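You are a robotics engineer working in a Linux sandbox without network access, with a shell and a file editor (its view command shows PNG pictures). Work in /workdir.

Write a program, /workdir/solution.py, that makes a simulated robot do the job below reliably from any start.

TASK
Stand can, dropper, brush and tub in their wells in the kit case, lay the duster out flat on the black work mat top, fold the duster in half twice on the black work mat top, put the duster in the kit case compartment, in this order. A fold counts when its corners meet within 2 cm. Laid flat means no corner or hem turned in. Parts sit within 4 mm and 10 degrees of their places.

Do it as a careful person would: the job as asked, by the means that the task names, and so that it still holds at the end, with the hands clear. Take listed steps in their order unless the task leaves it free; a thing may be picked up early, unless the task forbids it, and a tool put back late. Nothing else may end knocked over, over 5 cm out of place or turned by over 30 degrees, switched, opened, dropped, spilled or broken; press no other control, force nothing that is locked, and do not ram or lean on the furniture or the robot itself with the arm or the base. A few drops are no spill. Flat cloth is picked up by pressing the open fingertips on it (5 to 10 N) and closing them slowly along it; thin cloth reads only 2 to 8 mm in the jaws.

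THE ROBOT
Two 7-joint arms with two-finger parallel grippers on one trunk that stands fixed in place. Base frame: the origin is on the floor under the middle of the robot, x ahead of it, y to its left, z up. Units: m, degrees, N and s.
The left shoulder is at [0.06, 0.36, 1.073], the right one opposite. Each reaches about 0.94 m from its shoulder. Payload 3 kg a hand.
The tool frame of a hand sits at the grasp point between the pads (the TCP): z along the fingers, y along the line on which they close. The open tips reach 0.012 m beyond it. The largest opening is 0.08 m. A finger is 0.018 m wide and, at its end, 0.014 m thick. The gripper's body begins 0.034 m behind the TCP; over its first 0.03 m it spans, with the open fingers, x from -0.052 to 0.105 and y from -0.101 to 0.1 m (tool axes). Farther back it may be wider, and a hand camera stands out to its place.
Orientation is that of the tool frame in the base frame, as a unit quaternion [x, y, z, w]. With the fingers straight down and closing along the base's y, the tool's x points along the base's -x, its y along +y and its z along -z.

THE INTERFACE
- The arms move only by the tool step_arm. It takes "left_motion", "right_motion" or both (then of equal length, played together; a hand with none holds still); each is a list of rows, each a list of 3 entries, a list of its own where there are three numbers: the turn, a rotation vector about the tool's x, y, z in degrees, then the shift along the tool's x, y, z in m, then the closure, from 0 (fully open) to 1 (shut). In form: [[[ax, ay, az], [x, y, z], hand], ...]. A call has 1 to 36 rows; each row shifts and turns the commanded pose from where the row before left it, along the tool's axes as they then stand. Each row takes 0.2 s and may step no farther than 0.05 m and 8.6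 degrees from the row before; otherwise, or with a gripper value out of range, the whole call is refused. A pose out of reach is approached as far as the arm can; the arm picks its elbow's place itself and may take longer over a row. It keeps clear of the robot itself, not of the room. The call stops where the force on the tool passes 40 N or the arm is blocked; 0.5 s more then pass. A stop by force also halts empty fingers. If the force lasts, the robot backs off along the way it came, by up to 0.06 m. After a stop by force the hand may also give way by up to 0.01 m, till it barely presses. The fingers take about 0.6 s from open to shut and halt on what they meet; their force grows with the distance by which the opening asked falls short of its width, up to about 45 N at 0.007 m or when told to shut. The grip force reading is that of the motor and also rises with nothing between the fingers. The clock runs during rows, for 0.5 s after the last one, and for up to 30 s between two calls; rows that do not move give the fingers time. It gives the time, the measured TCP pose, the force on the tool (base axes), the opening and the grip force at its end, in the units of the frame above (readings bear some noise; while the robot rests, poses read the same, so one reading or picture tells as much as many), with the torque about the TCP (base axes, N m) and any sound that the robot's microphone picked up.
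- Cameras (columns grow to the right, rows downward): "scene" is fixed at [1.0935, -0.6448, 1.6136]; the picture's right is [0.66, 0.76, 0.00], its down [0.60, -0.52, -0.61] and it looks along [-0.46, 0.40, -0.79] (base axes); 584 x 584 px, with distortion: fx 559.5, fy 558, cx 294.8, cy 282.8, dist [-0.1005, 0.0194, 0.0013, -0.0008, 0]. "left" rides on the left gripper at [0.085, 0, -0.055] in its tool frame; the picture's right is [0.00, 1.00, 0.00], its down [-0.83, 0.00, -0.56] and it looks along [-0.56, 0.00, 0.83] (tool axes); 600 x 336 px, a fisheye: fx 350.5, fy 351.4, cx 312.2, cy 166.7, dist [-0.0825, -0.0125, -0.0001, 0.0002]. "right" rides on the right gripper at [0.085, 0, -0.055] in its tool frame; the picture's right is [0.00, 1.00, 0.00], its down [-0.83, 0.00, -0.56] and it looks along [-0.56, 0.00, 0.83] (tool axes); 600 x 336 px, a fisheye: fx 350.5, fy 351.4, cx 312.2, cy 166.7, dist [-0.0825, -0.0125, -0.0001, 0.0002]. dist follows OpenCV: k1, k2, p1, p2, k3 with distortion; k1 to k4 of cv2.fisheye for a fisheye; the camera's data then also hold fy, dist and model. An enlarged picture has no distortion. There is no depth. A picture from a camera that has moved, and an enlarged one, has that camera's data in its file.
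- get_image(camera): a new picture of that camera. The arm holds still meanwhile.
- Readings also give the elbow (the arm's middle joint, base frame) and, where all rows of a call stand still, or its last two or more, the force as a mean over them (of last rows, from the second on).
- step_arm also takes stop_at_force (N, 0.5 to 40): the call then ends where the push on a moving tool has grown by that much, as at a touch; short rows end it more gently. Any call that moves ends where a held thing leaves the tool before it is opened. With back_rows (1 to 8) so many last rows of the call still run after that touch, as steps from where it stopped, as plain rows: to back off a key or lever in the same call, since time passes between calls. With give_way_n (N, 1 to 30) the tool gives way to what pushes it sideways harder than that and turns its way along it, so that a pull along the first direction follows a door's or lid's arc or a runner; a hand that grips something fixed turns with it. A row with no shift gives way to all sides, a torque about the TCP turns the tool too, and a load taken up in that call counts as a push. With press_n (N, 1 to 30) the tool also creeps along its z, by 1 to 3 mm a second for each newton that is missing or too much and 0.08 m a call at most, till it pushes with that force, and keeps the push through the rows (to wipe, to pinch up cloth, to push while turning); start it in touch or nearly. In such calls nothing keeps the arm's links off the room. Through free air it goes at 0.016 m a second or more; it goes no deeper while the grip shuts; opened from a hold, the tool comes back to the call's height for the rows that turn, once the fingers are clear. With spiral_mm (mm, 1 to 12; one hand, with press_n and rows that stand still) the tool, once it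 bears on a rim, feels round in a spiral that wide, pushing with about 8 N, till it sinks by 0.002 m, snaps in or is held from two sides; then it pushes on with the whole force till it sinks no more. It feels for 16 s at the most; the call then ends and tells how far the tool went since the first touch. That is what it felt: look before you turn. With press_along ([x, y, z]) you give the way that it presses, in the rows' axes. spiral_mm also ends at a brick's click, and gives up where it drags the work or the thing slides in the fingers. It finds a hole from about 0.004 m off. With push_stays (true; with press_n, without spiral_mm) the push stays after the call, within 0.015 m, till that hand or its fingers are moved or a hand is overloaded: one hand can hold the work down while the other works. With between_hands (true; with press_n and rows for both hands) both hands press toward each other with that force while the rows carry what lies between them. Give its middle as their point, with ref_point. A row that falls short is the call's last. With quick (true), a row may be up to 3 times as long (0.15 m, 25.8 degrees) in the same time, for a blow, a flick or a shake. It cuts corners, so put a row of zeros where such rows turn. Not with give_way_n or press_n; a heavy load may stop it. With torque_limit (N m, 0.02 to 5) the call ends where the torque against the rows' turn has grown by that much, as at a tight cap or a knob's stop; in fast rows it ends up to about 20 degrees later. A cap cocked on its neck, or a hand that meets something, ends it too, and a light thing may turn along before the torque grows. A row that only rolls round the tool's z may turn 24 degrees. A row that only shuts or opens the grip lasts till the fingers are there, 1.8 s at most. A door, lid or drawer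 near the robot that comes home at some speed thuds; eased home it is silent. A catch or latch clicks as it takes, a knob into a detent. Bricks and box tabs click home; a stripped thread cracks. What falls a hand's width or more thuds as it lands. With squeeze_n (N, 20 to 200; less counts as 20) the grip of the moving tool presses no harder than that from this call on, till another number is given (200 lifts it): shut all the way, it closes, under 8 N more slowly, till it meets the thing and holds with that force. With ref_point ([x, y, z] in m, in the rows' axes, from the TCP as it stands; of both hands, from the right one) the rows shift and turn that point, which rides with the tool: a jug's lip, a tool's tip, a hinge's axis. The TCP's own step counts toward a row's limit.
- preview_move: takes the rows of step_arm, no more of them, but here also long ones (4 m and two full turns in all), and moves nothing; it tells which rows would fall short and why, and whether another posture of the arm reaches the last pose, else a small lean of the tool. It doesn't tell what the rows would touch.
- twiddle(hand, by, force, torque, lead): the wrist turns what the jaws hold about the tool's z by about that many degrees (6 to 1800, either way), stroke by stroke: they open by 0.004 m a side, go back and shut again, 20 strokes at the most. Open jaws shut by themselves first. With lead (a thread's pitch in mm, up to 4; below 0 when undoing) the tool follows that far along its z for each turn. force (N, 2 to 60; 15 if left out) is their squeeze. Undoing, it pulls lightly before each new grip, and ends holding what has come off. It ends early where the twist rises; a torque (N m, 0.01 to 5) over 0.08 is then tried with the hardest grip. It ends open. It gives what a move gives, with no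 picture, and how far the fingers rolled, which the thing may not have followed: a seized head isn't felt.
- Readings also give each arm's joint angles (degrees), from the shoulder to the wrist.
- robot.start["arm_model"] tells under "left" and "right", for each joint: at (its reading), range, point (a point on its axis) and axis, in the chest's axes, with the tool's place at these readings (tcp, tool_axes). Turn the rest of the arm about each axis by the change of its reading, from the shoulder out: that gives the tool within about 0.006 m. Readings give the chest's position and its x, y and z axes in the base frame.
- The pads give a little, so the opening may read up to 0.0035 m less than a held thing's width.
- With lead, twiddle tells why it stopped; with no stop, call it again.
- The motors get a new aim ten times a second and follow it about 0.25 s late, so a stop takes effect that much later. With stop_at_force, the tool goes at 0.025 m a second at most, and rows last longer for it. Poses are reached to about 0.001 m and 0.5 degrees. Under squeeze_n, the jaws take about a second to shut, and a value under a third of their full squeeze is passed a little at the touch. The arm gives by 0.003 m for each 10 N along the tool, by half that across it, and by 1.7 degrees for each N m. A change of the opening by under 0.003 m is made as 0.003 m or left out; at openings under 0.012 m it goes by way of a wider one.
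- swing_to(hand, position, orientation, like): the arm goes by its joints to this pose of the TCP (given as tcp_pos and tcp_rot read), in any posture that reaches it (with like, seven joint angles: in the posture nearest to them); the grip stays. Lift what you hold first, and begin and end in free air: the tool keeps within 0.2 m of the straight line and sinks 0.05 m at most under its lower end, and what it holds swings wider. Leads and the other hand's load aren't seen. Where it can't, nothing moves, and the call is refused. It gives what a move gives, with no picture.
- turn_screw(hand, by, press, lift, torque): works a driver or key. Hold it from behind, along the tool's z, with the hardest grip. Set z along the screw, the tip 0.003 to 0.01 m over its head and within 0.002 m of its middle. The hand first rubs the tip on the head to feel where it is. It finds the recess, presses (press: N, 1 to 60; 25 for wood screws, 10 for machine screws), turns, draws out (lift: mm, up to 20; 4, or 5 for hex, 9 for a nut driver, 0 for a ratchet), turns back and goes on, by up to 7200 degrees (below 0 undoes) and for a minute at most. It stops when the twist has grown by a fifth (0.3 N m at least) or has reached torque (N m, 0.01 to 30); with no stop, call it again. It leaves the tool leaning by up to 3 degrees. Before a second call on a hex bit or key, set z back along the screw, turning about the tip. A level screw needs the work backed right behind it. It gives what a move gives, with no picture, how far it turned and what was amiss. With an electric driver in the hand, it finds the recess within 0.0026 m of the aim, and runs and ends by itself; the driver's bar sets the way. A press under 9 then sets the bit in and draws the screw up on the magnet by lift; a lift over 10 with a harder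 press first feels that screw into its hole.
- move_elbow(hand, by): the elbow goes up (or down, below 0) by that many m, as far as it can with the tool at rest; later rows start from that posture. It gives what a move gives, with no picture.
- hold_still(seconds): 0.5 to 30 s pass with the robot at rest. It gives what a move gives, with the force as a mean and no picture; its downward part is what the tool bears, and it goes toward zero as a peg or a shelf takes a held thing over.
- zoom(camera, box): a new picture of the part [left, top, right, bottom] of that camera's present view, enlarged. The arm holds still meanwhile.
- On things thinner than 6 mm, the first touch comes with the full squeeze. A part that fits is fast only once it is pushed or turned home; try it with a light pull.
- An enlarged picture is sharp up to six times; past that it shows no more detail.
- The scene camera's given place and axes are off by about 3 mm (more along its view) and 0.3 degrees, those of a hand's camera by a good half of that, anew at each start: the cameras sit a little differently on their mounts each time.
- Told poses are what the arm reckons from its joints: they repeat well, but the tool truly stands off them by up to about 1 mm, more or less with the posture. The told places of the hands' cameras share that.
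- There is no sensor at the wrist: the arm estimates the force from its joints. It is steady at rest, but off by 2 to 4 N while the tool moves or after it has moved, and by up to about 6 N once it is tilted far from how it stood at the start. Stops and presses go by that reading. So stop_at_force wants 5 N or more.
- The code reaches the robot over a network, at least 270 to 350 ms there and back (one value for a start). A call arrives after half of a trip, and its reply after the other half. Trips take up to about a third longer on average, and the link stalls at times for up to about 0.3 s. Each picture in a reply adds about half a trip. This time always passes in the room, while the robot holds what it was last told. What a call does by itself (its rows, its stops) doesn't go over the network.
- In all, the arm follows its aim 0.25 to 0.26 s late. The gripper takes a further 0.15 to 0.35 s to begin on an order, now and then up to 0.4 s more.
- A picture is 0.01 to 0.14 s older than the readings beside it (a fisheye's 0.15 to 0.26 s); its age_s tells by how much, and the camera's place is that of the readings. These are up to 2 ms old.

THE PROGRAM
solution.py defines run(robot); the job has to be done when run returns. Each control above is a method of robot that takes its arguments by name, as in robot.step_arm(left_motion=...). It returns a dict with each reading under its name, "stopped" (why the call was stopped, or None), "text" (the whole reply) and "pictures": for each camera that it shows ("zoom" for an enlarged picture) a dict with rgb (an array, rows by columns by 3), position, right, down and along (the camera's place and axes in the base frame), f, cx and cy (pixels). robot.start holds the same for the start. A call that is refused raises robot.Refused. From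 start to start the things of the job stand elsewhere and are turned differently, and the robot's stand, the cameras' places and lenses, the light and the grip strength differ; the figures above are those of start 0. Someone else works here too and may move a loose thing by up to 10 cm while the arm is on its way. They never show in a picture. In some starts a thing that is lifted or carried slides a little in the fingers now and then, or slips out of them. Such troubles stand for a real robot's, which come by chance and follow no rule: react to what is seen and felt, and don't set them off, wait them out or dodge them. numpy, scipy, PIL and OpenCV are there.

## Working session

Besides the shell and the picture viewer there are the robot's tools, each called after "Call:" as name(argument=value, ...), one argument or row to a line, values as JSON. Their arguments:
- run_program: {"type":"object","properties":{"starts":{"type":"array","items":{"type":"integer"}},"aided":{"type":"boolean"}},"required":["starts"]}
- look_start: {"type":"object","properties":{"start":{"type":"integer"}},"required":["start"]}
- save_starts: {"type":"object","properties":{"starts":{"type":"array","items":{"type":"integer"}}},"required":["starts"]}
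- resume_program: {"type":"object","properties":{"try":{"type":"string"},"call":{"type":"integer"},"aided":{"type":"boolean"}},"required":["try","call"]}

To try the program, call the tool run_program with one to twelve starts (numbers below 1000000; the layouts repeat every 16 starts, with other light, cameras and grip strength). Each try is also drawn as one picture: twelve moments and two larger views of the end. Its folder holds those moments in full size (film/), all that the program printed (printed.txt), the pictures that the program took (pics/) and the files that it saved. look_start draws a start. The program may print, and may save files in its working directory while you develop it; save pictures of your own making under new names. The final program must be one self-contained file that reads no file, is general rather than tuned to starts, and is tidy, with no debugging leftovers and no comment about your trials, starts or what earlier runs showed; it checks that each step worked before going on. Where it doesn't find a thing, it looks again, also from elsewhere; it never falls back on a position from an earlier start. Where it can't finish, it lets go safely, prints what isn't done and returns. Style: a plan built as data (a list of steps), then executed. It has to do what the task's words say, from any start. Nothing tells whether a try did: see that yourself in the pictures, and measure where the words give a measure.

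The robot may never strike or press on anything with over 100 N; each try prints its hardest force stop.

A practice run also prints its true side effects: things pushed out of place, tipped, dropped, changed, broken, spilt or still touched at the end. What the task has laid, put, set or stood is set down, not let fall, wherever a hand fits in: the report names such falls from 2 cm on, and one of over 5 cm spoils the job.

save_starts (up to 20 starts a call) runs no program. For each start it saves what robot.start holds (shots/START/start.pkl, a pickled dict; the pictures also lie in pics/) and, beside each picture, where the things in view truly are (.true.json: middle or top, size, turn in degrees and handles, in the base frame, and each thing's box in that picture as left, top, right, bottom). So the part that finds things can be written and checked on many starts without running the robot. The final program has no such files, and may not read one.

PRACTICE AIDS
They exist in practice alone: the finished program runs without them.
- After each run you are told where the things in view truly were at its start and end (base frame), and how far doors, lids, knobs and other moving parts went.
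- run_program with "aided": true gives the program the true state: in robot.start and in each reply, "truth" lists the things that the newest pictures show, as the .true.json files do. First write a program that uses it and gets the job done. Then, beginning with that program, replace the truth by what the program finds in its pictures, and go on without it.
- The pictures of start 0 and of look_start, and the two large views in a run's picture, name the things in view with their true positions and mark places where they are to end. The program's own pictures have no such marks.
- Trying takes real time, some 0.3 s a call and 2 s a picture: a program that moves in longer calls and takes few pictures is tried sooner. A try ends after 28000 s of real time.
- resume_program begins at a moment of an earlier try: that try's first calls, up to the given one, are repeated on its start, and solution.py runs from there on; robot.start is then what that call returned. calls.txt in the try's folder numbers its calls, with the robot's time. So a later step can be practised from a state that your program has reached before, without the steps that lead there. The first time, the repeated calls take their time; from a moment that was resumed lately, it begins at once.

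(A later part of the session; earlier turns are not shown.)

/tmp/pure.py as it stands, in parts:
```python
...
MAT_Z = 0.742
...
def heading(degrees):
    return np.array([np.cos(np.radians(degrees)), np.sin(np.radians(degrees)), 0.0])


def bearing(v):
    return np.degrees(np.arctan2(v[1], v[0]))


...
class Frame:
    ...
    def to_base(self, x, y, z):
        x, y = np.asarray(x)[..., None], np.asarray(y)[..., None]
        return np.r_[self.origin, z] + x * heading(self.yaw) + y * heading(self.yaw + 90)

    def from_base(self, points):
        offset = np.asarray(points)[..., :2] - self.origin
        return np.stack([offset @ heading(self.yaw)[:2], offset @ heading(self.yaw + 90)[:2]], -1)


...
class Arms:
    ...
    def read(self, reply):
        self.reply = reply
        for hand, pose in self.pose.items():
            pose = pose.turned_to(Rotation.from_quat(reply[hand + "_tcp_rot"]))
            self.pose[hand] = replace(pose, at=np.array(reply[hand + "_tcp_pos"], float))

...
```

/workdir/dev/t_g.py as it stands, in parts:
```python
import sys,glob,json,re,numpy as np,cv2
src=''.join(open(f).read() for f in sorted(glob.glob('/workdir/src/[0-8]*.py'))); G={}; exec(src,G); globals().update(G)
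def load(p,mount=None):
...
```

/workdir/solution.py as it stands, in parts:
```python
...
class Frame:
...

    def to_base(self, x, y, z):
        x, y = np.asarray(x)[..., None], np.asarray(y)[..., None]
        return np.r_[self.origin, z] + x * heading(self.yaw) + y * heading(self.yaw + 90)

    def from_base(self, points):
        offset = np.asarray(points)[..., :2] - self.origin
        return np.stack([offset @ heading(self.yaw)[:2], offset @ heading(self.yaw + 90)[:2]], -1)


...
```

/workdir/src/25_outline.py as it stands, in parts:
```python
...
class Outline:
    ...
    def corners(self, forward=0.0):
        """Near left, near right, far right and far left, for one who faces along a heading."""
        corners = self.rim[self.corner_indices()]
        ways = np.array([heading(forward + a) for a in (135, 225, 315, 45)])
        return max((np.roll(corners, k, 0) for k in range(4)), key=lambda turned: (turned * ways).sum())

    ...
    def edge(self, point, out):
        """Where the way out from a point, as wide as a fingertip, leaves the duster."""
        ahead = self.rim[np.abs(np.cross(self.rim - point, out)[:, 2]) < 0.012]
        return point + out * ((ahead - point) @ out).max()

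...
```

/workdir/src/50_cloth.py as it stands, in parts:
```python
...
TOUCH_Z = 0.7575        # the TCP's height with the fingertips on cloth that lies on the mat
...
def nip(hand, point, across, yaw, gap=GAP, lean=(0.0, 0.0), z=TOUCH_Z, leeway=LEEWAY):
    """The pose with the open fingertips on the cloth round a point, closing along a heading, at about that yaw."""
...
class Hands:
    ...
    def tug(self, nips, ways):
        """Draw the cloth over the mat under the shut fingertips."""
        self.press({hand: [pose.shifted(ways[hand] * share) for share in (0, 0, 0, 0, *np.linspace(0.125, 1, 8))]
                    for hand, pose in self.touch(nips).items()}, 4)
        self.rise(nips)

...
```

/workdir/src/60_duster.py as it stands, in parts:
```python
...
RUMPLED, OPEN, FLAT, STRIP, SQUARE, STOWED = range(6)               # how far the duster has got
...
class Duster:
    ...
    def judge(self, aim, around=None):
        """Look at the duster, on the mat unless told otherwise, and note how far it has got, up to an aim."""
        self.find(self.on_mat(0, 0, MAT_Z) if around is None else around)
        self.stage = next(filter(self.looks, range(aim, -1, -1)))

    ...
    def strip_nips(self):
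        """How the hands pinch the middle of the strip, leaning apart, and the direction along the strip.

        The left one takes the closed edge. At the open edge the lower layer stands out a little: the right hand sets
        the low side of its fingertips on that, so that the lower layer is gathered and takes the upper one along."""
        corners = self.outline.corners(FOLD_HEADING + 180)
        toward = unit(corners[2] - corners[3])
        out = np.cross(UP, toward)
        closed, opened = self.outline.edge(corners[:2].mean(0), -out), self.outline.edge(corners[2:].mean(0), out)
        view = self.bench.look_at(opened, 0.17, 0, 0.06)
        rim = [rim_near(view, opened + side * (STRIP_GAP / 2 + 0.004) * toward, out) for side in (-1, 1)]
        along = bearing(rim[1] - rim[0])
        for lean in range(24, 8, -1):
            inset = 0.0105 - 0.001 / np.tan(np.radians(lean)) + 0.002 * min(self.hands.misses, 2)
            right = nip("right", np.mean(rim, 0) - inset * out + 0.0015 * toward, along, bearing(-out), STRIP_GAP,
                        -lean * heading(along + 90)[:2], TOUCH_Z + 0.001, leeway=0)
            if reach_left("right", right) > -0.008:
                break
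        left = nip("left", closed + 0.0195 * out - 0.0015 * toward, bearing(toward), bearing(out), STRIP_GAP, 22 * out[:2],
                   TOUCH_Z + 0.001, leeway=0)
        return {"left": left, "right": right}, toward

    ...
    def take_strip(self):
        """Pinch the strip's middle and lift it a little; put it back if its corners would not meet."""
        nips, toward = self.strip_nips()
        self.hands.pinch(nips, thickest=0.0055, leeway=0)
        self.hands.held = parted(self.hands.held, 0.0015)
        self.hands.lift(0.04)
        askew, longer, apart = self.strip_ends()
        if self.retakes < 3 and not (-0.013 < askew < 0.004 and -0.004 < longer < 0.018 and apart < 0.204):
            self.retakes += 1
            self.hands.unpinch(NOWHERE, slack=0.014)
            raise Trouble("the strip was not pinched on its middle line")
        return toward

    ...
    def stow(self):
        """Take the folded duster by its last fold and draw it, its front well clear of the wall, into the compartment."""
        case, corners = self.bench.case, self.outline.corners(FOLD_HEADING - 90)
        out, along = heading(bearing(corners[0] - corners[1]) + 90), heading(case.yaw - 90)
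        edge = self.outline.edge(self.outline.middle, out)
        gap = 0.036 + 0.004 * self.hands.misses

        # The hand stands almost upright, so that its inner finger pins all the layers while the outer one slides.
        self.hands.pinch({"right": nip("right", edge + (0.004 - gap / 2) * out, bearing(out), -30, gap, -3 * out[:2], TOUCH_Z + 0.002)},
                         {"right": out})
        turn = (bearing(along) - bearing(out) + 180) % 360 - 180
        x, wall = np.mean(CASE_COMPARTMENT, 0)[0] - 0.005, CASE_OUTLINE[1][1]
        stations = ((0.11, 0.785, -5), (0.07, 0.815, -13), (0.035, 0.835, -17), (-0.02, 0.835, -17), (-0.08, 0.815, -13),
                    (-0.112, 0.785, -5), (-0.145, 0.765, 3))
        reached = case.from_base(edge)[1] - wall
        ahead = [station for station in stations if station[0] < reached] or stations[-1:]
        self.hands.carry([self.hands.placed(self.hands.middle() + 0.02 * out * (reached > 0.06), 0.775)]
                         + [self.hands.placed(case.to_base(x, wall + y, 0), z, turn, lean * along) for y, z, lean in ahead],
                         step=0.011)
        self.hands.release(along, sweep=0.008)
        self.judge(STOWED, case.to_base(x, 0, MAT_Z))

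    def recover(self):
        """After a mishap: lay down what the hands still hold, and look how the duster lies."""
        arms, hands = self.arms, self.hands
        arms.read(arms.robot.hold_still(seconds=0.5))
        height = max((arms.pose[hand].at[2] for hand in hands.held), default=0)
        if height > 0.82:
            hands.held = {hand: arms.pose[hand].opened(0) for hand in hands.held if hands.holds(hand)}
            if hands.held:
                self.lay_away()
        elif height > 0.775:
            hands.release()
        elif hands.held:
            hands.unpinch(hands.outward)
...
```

```bash
cd /workdir && cp -r src src_101 && python3 - <<'EOF'
import re
p='src/60_duster.py'
s=open(p).read()
s=s.replace('''        closed, opened = self.outline.edge(corners[:2].mean(0), -out), self.outline.edge(corners[2:].mean(0), out)
''','''        closed = np.mean([self.outline.edge(corners[:2].mean(0) + side * 0.034 * toward, -out) for side in (-1, 1)], 0)
        opened = self.outline.edge(corners[2:].mean(0), out)
''')
s=s.replace("np.mean(rim, 0) - inset * out + 0.0015 * toward, along","np.mean(rim, 0) - inset * out, along")
s=s.replace("closed + 0.0195 * out - 0.0015 * toward, bearing(toward)","closed + 0.0195 * out, bearing(toward)")
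s=s.replace("not (-0.013 < askew < 0.004 and -0.004 < longer < 0.018 and apart < 0.204)","not (-0.010 < askew < 0.007 and -0.008 < longer < 0.012 and apart < 0.204)")
s=s.replace('''        self.judge(STOWED, case.to_base(x, 0, MAT_Z))

''','''        self.judge(STOWED, case.to_base(x, 0, MAT_Z))
        if self.stage == STOWED:
            self.smooth_top()

    def smooth_top(self):
        """Stroke the top layer of the stowed duster, which the pinch has drawn back, out to its corner again."""
        case = self.bench.case
        x, y = case.from_base(self.outline.corners(case.yaw)[3])[:2]
        point, clear_of_can = case.to_base(min(x - 0.025, -0.085), y - 0.04, 0), 8 * heading(case.yaw)[:2]
        self.hands.tug({"right": nip("right", point, case.yaw + 90, 0, 0, clear_of_can, TOUCH_Z + 0.003)},
                       {"right": 0.011 * heading(case.yaw + 110)})
        self.judge(STOWED, self.outline.middle)

''')
open(p,'w').write(s)
EOF
diff src_101/60_duster.py src/60_duster.py; cat src/25_outline.py; cat dev/x_all.py; cat dev/t_st.py; python3 dev/t_st.py '101_*'
```

```text
190c190,191
<         closed, opened = self.outline.edge(corners[:2].mean(0), -out), self.outline.edge(corners[2:].mean(0), out)
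---
>         closed = np.mean([self.outline.edge(corners[:2].mean(0) + side * 0.034 * toward, -out) for side in (-1, 1)], 0)
>         opened = self.outline.edge(corners[2:].mean(0), out)
196c197
<             right = nip("right", np.mean(rim, 0) - inset * out + 0.0015 * toward, along, bearing(-out), STRIP_GAP,
---
>             right = nip("right", np.mean(rim, 0) - inset * out, along, bearing(-out), STRIP_GAP,
200c201
<         left = nip("left", closed + 0.0195 * out - 0.0015 * toward, bearing(toward), bearing(out), STRIP_GAP, 22 * out[:2],
---
>         left = nip("left", closed + 0.0195 * out, bearing(toward), bearing(out), STRIP_GAP, 22 * out[:2],
222c223
<         if self.retakes < 3 and not (-0.013 < askew < 0.004 and -0.004 < longer < 0.018 and apart < 0.204):
---
>         if self.retakes < 3 and not (-0.010 < askew < 0.007 and -0.008 < longer < 0.012 and apart < 0.204):
264a266,276
>         if self.stage == STOWED:
>             self.smooth_top()
> 
>     def smooth_top(self):
>         """Stroke the top layer of the stowed duster, which the pinch has drawn back, out to its corner again."""
>         case = self.bench.case
>         x, y = case.from_base(self.outline.corners(case.yaw)[3])[:2]
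>         point, clear_of_can = case.to_base(min(x - 0.025, -0.085), y - 0.04, 0), 8 * heading(case.yaw)[:2]
>         self.hands.tug({"right": nip("right", point, case.yaw + 90, 0, 0, clear_of_can, TOUCH_Z + 0.003)},
>                        {"right": 0.011 * heading(case.yaw + 110)})
>         self.judge(STOWED, self.outline.middle)


# ---------------------------------------------------------------- the duster

DUSTER_SIDE = 0.268
CLOTH_Z = 0.745


class Outline:
    """The duster seen from above: its rim, counter-clockwise, in steps of a millimetre."""

    def __init__(self, rim):
        self.rim = rim
        flat = rim[:, :2].astype(np.float32)
        moments = cv2.moments(flat)
        self.middle = np.array([moments["m10"] / moments["m00"], moments["m01"] / moments["m00"], CLOTH_Z])
        self.share = moments["m00"] / DUSTER_SIDE ** 2        # of the whole duster's area
        self.hull = np.sort(cv2.convexHull(flat, returnPoints=False).ravel())

    def corner_indices(self):
        """The four points of the rim that span the largest quadrilateral."""
        x, y = self.rim[self.hull, :2].T
        spans = ((x[None, :, None] - x[:, None, None]) * (y - y[:, None, None])
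                 - (y[None, :, None] - y[:, None, None]) * (x - x[:, None, None]))
        a, c = np.unravel_index(np.ptp(spans, axis=2).argmax(), spans.shape[:2])
        return np.sort(self.hull[[a, c, spans[a, c].argmin(), spans[a, c].argmax()]])

    def corners(self, forward=0.0):
        """Near left, near right, far right and far left, for one who faces along a heading."""
        corners = self.rim[self.corner_indices()]
        ways = np.array([heading(forward + a) for a in (135, 225, 315, 45)])
        return max((np.roll(corners, k, 0) for k in range(4)), key=lambda turned: (turned * ways).sum())

    def beside(self, point, millimetres):
        """The point of the rim that far on from another."""
        return self.rim[(np.linalg.norm(self.rim - point, axis=1).argmin() + millimetres) % len(self.rim)]

    def edge(self, point, out):
        """Where the way out from a point, as wide as a fingertip, leaves the duster."""
        ahead = self.rim[np.abs(np.cross(self.rim - point, out)[:, 2]) < 0.012]
        return point + out * ((ahead - point) @ out).max()

    def bluntest_corner(self):
        """The largest of the corners' angles."""
        arms = [[unit(self.beside(corner, k) - corner) for k in (-22, 22)] for corner in self.corners()]
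        return np.degrees(np.arccos(min(a @ b for a, b in arms)))

    def has_sides(self, short, long):
        """Whether two sides lie within one range of lengths and two within another."""
        corners = self.corners()
        sides = np.sort(np.linalg.norm(corners - np.roll(corners, 1, 0), axis=1))
        return all(low < side < high for side, (low, high) in zip(sides, (short, short, long, long)))


def find_duster(view, around, reach, step=0.001):
    """The outline of the largest yellow patch near a place, or None."""
    plane = grid(around[:2] - reach, around[:2] + reach, step, CLOTH_Z)
    mask = (view.sample(plane, colour_map(view, "yellow")) > 0.5).astype(np.uint8)
    mask = cv2.morphologyEx(mask, cv2.MORPH_CLOSE, np.ones((3, 3), np.uint8))
    patch = max(cv2.findContours(mask, cv2.RETR_EXTERNAL, cv2.CHAIN_APPROX_NONE)[0], key=cv2.contourArea, default=None)
    if patch is None or cv2.contourArea(patch) * step ** 2 < 0.08 * DUSTER_SIDE ** 2:
        return None
    rim = ndimage.gaussian_filter1d(plane[patch[:, 0, 1], patch[:, 0, 0]], 1.0, axis=0, mode="wrap")
    along = np.cumsum(np.linalg.norm(rim - np.roll(rim, 1, 0), axis=1))
    return Outline(np.stack([np.interp(np.arange(0, along[-1], 0.001), along, v, period=along[-1]) for v in rim.T], -1))


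def rim_near(view, point, out):
    """Where the duster's lowest layer ends, on the line that runs out through a point near its rim."""
    line = np.r_[point[:2], MAT_Z + 0.001] + np.outer(np.arange(-0.015, 0.015, 0.0002), out)
    yellow = view.sample(line, colour_map(view, "yellow")) > 0.5
    if yellow[-1] or not yellow.any():
        raise Trouble("the duster's rim is not where it was")
    return line[yellow][-1]
import json
def rec(**k): log('REC', json.dumps(k, default=lambda v: np.round(v, 5).tolist()))
def mm(v): return str((np.array(v)*1000).round().astype(int).tolist()).replace(' ', '')
def maxd(C): return round(max(np.linalg.norm(p-q) for p in C for q in C)*1000)
def by_place(C): return [int(np.argmax(C[:, :2] @ d)) for d in ((-1,1), (-1,-1), (1,-1), (1,1))]
STATE = dict(order=[0,1,2,3], notes=[], stage='')
def own():
    t = TRUTH.get('duster'); return None if t is None else np.array(t['own_corners'])[STATE['order']]
_judge = Duster.judge
def judge(self, aim, around=None):
    _judge(self, aim, around); o = self.outline; C = own()
    log('   JUDGE', aim, self.stage, round(o.share, 3), round(o.bluntest_corner()), TRUTH.get('duster'))
    if C is None: return
    if aim == FLAT: STATE['order'] = by_place(np.array(TRUTH['duster']['own_corners']))
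    rec(stage=STATE['stage'], tag='done', aim=aim, got=self.stage, C=own(), Q=o.corners(), n=self.arms.robot.n)
    F = np.array([-heading(FOLD_HEADING), heading(FOLD_HEADING-90)]).T
    if aim == STRIP: STATE['notes'].append(f"f1 {mm((C[3]-C[0])@F)}{mm((C[2]-C[1])@F)}")
    if aim == SQUARE: STATE['notes'].append(f"f2 {maxd(C)} {mm((C-C.mean(0))@F)}")
    if aim == STOWED: STATE['notes'].append(f"end {maxd(C)}")
Duster.judge = judge
_lift = Hands.lift
def lift(self, *rises):
    if False:
        _lift(self, rises[0]); rises = rises[1:]
        for c in SHOULDERS if 'again' in STATE['stage'] else (): STATE['eyes'].look(c)
        rec(stage=STATE['stage'], tag='lift', C=own(), **{h: self.arms.pose[h].at for h in SHOULDERS}, w=[self.arms.width(h) for h in SHOULDERS], n=self.arms.robot.n)
    _lift(self, *rises)
Hands.lift = lift
_press = Hands.press
def press(self, ways, force):
    look = False and STATE['stage'].startswith('lay') and force == 4 and self.held
    if look:
        for c in SHOULDERS: self.arms.robot.get_image(camera=c)
    _press(self, ways, force)
    if look:
        for c in SHOULDERS: self.arms.robot.get_image(camera=c)
Hands.press = press
_pinch = Hands.pinch
def pinch(self, nips, *a, **k):
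    try: _pinch(self, nips, *a, **k)
    finally:
        if STATE['stage'] in ('fold the duster again', 'put the duster in the compartment'): STATE['notes'].append('w' + '/'.join(f"{self.arms.width(h)*1e3:.1f}" for h in nips))
Hands.pinch = pinch
_bulges = Duster.bulges
def bulges(self, hand, toward):
    r = _bulges(self, hand, toward); C = own()
    if C is not None: rec(stage=STATE['stage'], tag='draped', hand=hand, r=bool(r), C=C, **{h: self.arms.pose[h].at for h in SHOULDERS})
    if r or hand == 'right': STATE['notes'].append(f"{'B' + hand[0] if r else ''}{maxd(C) if C is not None and hand == 'right' else ''}")
    return r
Duster.bulges = bulges
_se = Duster.strip_ends
def strip_ends(self):
    r = _se(self); STATE['notes'].append('S' + mm(r))
    if own() is not None: rec(stage=STATE['stage'], tag='lift', C=own(), **{h: self.arms.pose[h].at for h in SHOULDERS}, seen=r)
    return r
Duster.strip_ends = strip_ends
_play = Arms.play
def play(self, ways, *a, **k):
    if False and STATE['stage'].startswith('put') and list(ways) == ['right'] and len(ways['right']) == 10 and ways['right'][0].opening > 0.004 and ways['right'][0].opening < 0.009:
        r = _play(self, {'right': ways['right'][:6]}, *a, **k); rec(stage='stow', tag='opened', C=own(), right=self.pose['right'].at, w=self.width('right'))
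        ways = {'right': ways['right'][6:]}
    r = _play(self, ways, *a, **k)
    if PROBE and STATE['stage'].startswith('put') and own() is not None: rec(stage='stow', tag='play', C=own(), right=self.pose['right'].at, w=self.width('right'))
    return r
Arms.play = play
_plan = plan
def plan(bench):
    STATE['eyes'] = bench.eyes
    def wrap(step):
        def act():
            STATE['stage'] = step.name; log('=====', step.name, 'call', bench.arms.robot.n)
            try: step.act()
            except Exception as e:
                log('TROUBLE', traceback.format_exc() if not isinstance(e, Trouble) else e)
                raise Trouble(str(e).replace('; the commanded pose is now the measured one', '')[-70:]) if isinstance(e, Trouble) else e
        def recover():
            log('===== recover', step.name, 'call', bench.arms.robot.n); step.recover()
        return replace(step, act=act, recover=recover)
    return [wrap(s) for s in _plan(bench) if not any(k in s.name for k in SKIP)]
_run = run
PROBE = False; SKIP = ()
def run(robot):
    if 'vary' in globals(): vary(robot)
    try: _run(Spy(robot))
    except Exception as e:
        log(traceback.format_exc()); print('CRASH', repr(e)[:200])
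    print(*STATE['notes'])
import sys,json,numpy as np,glob
f=lambda X:' '.join(f"{v:3.0f}" for v in X)
for run in sys.argv[1:]:
  for d in sorted(glob.glob(f'/workdir/runs/{run}')):
    R=[json.loads(l[4:]) for l in open(d+'/log.txt') if l.startswith('REC')]
    R=[r for r in R if r['stage']=='stow']; last=None; print(d[-3:])
    for r in R:
        C=np.array(r['C']); X=(C-C.mean(0))*1e3; deg=90 if C[:,1].mean()<-0.33 else 60
        t=np.array([np.cos(np.radians(deg)),np.sin(np.radians(deg)),0]); a=np.array([t[1],-t[0],0])
        if r['right'][2]>0.9: continue
        s=f"a {f(X@a)} t {f(X@t)}"
        if s!=last: print('   ',r['tag'][:4],f"z{r['right'][2]:.3f} w{r['w']*1e3:4.1f}",s, 'len', f((C-r['right'])@t*1e3))
        last=s
256
257
258
    play z0.782 w37.2 a   1  -8   3   5 t   3   3 -11   5 len 121 122 108 124
    play z0.755 w11.0 a   0  -7   2   6 t   3   4 -11   4 len 108 109  93 108
    play z0.766 w 3.7 a  -3 -12  -3  16 t   3   9  -2  -9 len 111 118 106  99
    play z0.865 w29.7 a  -3 -11  -3  17 t   3   9  -2  -9 len 134 140 129 122
259
    play z0.782 w36.6 a  -5  -5   8   2 t   7  -3 -13   9 len 120 110 101 123
    play z0.759 w36.6 a  -6  -5   8   3 t   7  -3 -13   9 len 120 110 100 122
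    play z0.757 w11.4 a  -5  -6   8   3 t   8  -2 -14   8 len 106  96  85 107
    play z0.765 w11.0 a  -5  -6   6   6 t  -0   1  -1   0 len 112 113 111 112
    play z0.865 w30.0 a  -6  -7   5   7 t  -0   3   1  -3 len 131 134 132 128
260
    play z0.782 w36.7 a   2  -7  -1   5 t   4   2  -8   2 len 116 114 104 114
    play z0.758 w 7.6 a   2  -6  -0   4 t   4   2  -8   2 len  96  94  84  94
    play z0.766 w 7.2 a   2  -6  -4   8 t   0  -0   2  -2 len 110 110 112 108
    play z0.865 w30.1 a   2  -6  -4   7 t  -0  -0   2  -1 len 131 131 133 130
261
    play z0.781 w36.7 a   1  -9   1   6 t   3   2  -7   2 len 116 115 106 116
    play z0.759 w36.7 a   1  -8   2   5 t   3   2  -7   2 len 116 115 105 115
    play z0.757 w 9.4 a   1  -9   2   6 t   3   2  -8   2 len  95  94  84  93
    play z0.766 w 3.6 a  -1  -6   1   5 t  -1   1  -1   0 len 110 112 110 111
    play z0.865 w30.0 a  -1  -7   1   6 t  -1   2   0  -1 len 129 132 130 129
262
    play z0.783 w36.6 a   2 -12   0   9 t   2   3 -10   5 len 116 116 104 119
    play z0.757 w 3.3 a   2 -12   0   9 t   3   3 -10   3 len 101 101  88 102
    play z0.765 w 3.0 a  -1  -9   3   7 t   2  -0  -5   3 len 102 100  95 103
    play z0.865 w30.3 a  -1 -10   3   6 t   2  -0  -5   3 len 122 120 115 123
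263
    play z0.781 w36.6 a  -3  -2   1   4 t   2   2  -7   3 len 113 114 105 114
    play z0.757 w 8.6 a  -3  -2   1   3 t   2   3  -7   2 len  96  97  87  96
    play z0.767 w 3.5 a  -3  -8  -2  12 t  -3  10  -0  -7 len 113 126 116 109
    play z0.864 w29.5 a  -3  -7  -1  12 t  -2  10  -0  -7 len 131 143 133 126
264
    play z0.781 w37.4 a   1  -7  -1   7 t   2   3  -9   4 len 119 119 108 120
    play z0.758 w 7.9 a   1  -7  -1   8 t   3   3 -10   3 len 101 101  89 102
    play z0.765 w 7.6 a   2 -10  -3  11 t  -4  12  -2  -7 len 114 129 116 111
    play z0.864 w30.1 a   2  -9  -3  11 t  -4  11  -1  -6 len 134 149 137 132
265
    play z0.783 w37.1 a   2  -8   1   6 t   4   1  -9   4 len 121 119 109 121
    play z0.757 w10.0 a   2  -8  -0   6 t   4   1  -8   3 len 104 101  92 103
    play z0.765 w 9.5 a   1  -7  -1   7 t  -4   5   2  -3 len 110 118 115 111
    play z0.865 w29.5 a   0  -7  -1   6 t  -3   5   3  -6 len 131 139 137 128
266
    play z0.782 w36.9 a   0  -5  -0   5 t   2  -1  -7   5 len 119 116 110 122
    play z0.759 w36.9 a   0  -5   0   4 t   2  -1  -7   6 len 119 116 109 122
    play z0.757 w 3.6 a   1  -5  -0   4 t   2   0  -6   4 len 101  98  92 103
    play z0.765 w 3.4 a  -0  -5  -2   9 t  -1   4  -0  -2 len 110 115 111 109
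    play z0.865 w30.4 a  -1  -6  -3   8 t  -2   4   1  -3 len 132 137 134 131
267
    play z0.781 w36.7 a  -0 -10   3   7 t   3   1  -7   4 len 123 121 113 124
    play z0.759 w36.7 a  -0  -9   3   7 t   3   1  -7   3 len 123 121 113 123
    play z0.758 w 7.6 a   0  -8   3   6 t   3   2  -7   2 len 102 100  92 100
    play z0.765 w 3.5 a  -2  -7   3   4 t  -1   4  -2  -2 len 100 105  99  99
    play z0.864 w30.0 a  -2  -7   3   4 t  -0   4  -2  -1 len 122 126 120 121
```

```bash
cd /workdir && bash dev/build.sh dev/x_all.py /tmp/probe.py >/dev/null 2>&1; cat dev/build.sh; cp /tmp/probe.py solution.py 2>/dev/null; python3 - <<'EOF'
import numpy as np, types
src=''.join(open(f).read() for f in sorted(__import__('glob').glob('/workdir/src/[0-8]*.py')))
g={}; exec(compile(src,'s','exec'),g)
import inspect
print([l for l in src.splitlines() if 'def to_base' in l or 'def from_base' in l])
i=src.index('def to_base'); print(src[i-600:i+700])
EOF
grep -c smooth_top solution.py; tail -5 solution.py
```

```text
#!/bin/bash
# build.sh experiment.py
cd /workdir; cat src/[0-8]*.py dev/devtools.py "$@" > solution.py; python3 -m py_compile solution.py && rm -rf __pycache__
['    def to_base(self, x, y, z):', '    def from_base(self, points):']
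1."""
    logs = np.log(cv2.GaussianBlur(view.rgb, (0, 0), 0.7) + 8)
    features = (logs[..., 0] - logs[..., 1], logs[..., 2] - logs[..., 1], logs.mean(-1))
    fit = np.ones(logs.shape[:2], np.float32)
    for value, (low, high), soft in zip(features, COLOURS[colour], (0.05, 0.05, 0.15)):
        fit *= ramp(value, low - soft, low + soft) * (1 - ramp(value, high - soft, high + soft))
    return fit


# ---------------------------------------------------------------- the case and the mat

@dataclass
class Frame:
    """A level frame on the table."""
    origin: np.ndarray
    yaw: float

    def to_base(self, x, y, z):
        x, y = np.asarray(x)[..., None], np.asarray(y)[..., None]
        return np.r_[self.origin, z] + x * heading(self.yaw) + y * heading(self.yaw + 90)

    def from_base(self, points):
        offset = np.asarray(points)[..., :2] - self.origin
        return np.stack([offset @ heading(self.yaw)[:2], offset @ heading(self.yaw + 90)[:2]], -1)


def within(xy, box, margin=0.0):
    return ((xy >= np.add(box[0], margin)) & (xy <= np.subtract(box[1], margin))).all(-1)


def match_pattern(view, image, z, pattern, radius, yaws, step):
    """The frame at which a level pattern (values and mask over its own x, y) fits an image best, and the fit."""
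    plane = grid(np
0
PROBE = True
```

```bash
cd /workdir && cat /tmp/probe.py; bash dev/build.sh dev/x_all.py /tmp/probe.py; grep -c smooth_top solution.py; tail -3 solution.py; cat dev/mock2.py | head -60; timeout 100 python3 dev/mock2.py 1 2>&1 | tail -5; python3 - <<'EOF'
import numpy as np, glob
src=''.join(open(f).read() for f in sorted(glob.glob('/workdir/src/[0-8]*.py')))
g={}; exec(compile(src,'s','exec'),g)
class B: pass
b=B(); b.case=g['Frame'](np.array([0.8,-0.517]),0.0); b.arms=None; b.eyes=None
d=g['Duster'](b)
c=np.array([0.675,-0.52,0.745])
t=np.linspace(0,1,130,endpoint=False)[:,None]
P=[c+[-.065,-.065,0],c+[.065,-.065,0],c+[.065,.065,0],c+[-.065,.065,0]]
d.outline=g['Outline'](np.vstack([P[i]*(1-t)+P[(i+1)%4]*t for i in range(4)]))
d.hands.tug=lambda n,w: print(n,w,g['reach_left']('right',n['right']))
d.judge=lambda *a: print(a)
d.smooth_top()
EOF
```

```text
PROBE = True
2
        log(traceback.format_exc()); print('CRASH', repr(e)[:200])
    print(*STATE['notes'])
PROBE = True
"""cloth-only smoke test with scripted outlines"""
import sys; src=open('/workdir/dev/mock.py').read().split("def find_duster")[0]; exec(src)
def poly(C, turn=0, at=(0,0)):
    C = np.array(C, float); C = C @ Rot.from_euler('z', turn, degrees=True).as_matrix()[:2,:2].T + at; C = np.r_[C, C[:1]]
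    return Outline(np.concatenate([np.linspace([*a, CLOTH_Z], [*b, CLOTH_Z], int(np.linalg.norm(b-a)*1000), endpoint=False) for a, b in zip(C, C[1:])]))
def rect(a, b): return np.array([[-1,1],[-1,-1],[1,-1],[1,1]])*[a/2, b/2]
r = Spy(Robot()); b = Bench(r); M = np.array(TRUTH['black work mat top']['top'][:2]); b.mat = Frame(M, 0); b.case = Frame(M + [0.069, -0.372], 0); D = Duster(b)
View.shows = lambda *a, **k: np.array([True])
NEXT = [None]
def find_duster(*a): return NEXT[0]
seq = [('open_out', poly(rect(.21,.26), 0, M+[-0.05,0])), ('lay_flat', poly(rect(.267,.267), 0, M)), ('fold_once', poly(rect(.13,.267), -20, M+[-0.043,0.012])),
       ('fold_again', poly(rect(.13,.13), -30, M+[-0.03,-0.03])), ('stow', poly(rect(.13,.13), 0, M+[-0.055,-0.372]))]
NEXT[0] = poly(rect(.2,.19), 0, M+[-0.055,0.28]); go = Hands.go
def go2(s, poses, step=0.025):
    go(s, poses, step)
    if s.held: NEXT[0] = after
    if name == 'fold_again' and '-v' in sys.argv: print([(h, p.at.round(3), np.round(in_reach(h, p).lean, 0), round(reach_left(h, p), 3)) for h, p in poses[-1].items()])
Hands.go = go2
for name, after in seq:
    getattr(D, name)(); print(name, D.stage)
D.recover(); b.clear_hands()
  File "solution.py", line 1614, in fold_again
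  File "solution.py", line 1600, in take_strip
  File "solution.py", line 1575, in strip_nips
  File "solution.py", line 508, in rim_near
Trouble: the duster's rim is not where it was
{'right': Pose(at=array([ 0.71332992, -0.495     ,  0.76163577]), yaw=np.float64(0.0), lean=array([8., 0.]), opening=0)} {'right': array([-0.00376222,  0.01033662,  0.        ])} 0.1436887155768931
(5, array([ 0.67500001, -0.52      ,  0.745     ]))
```

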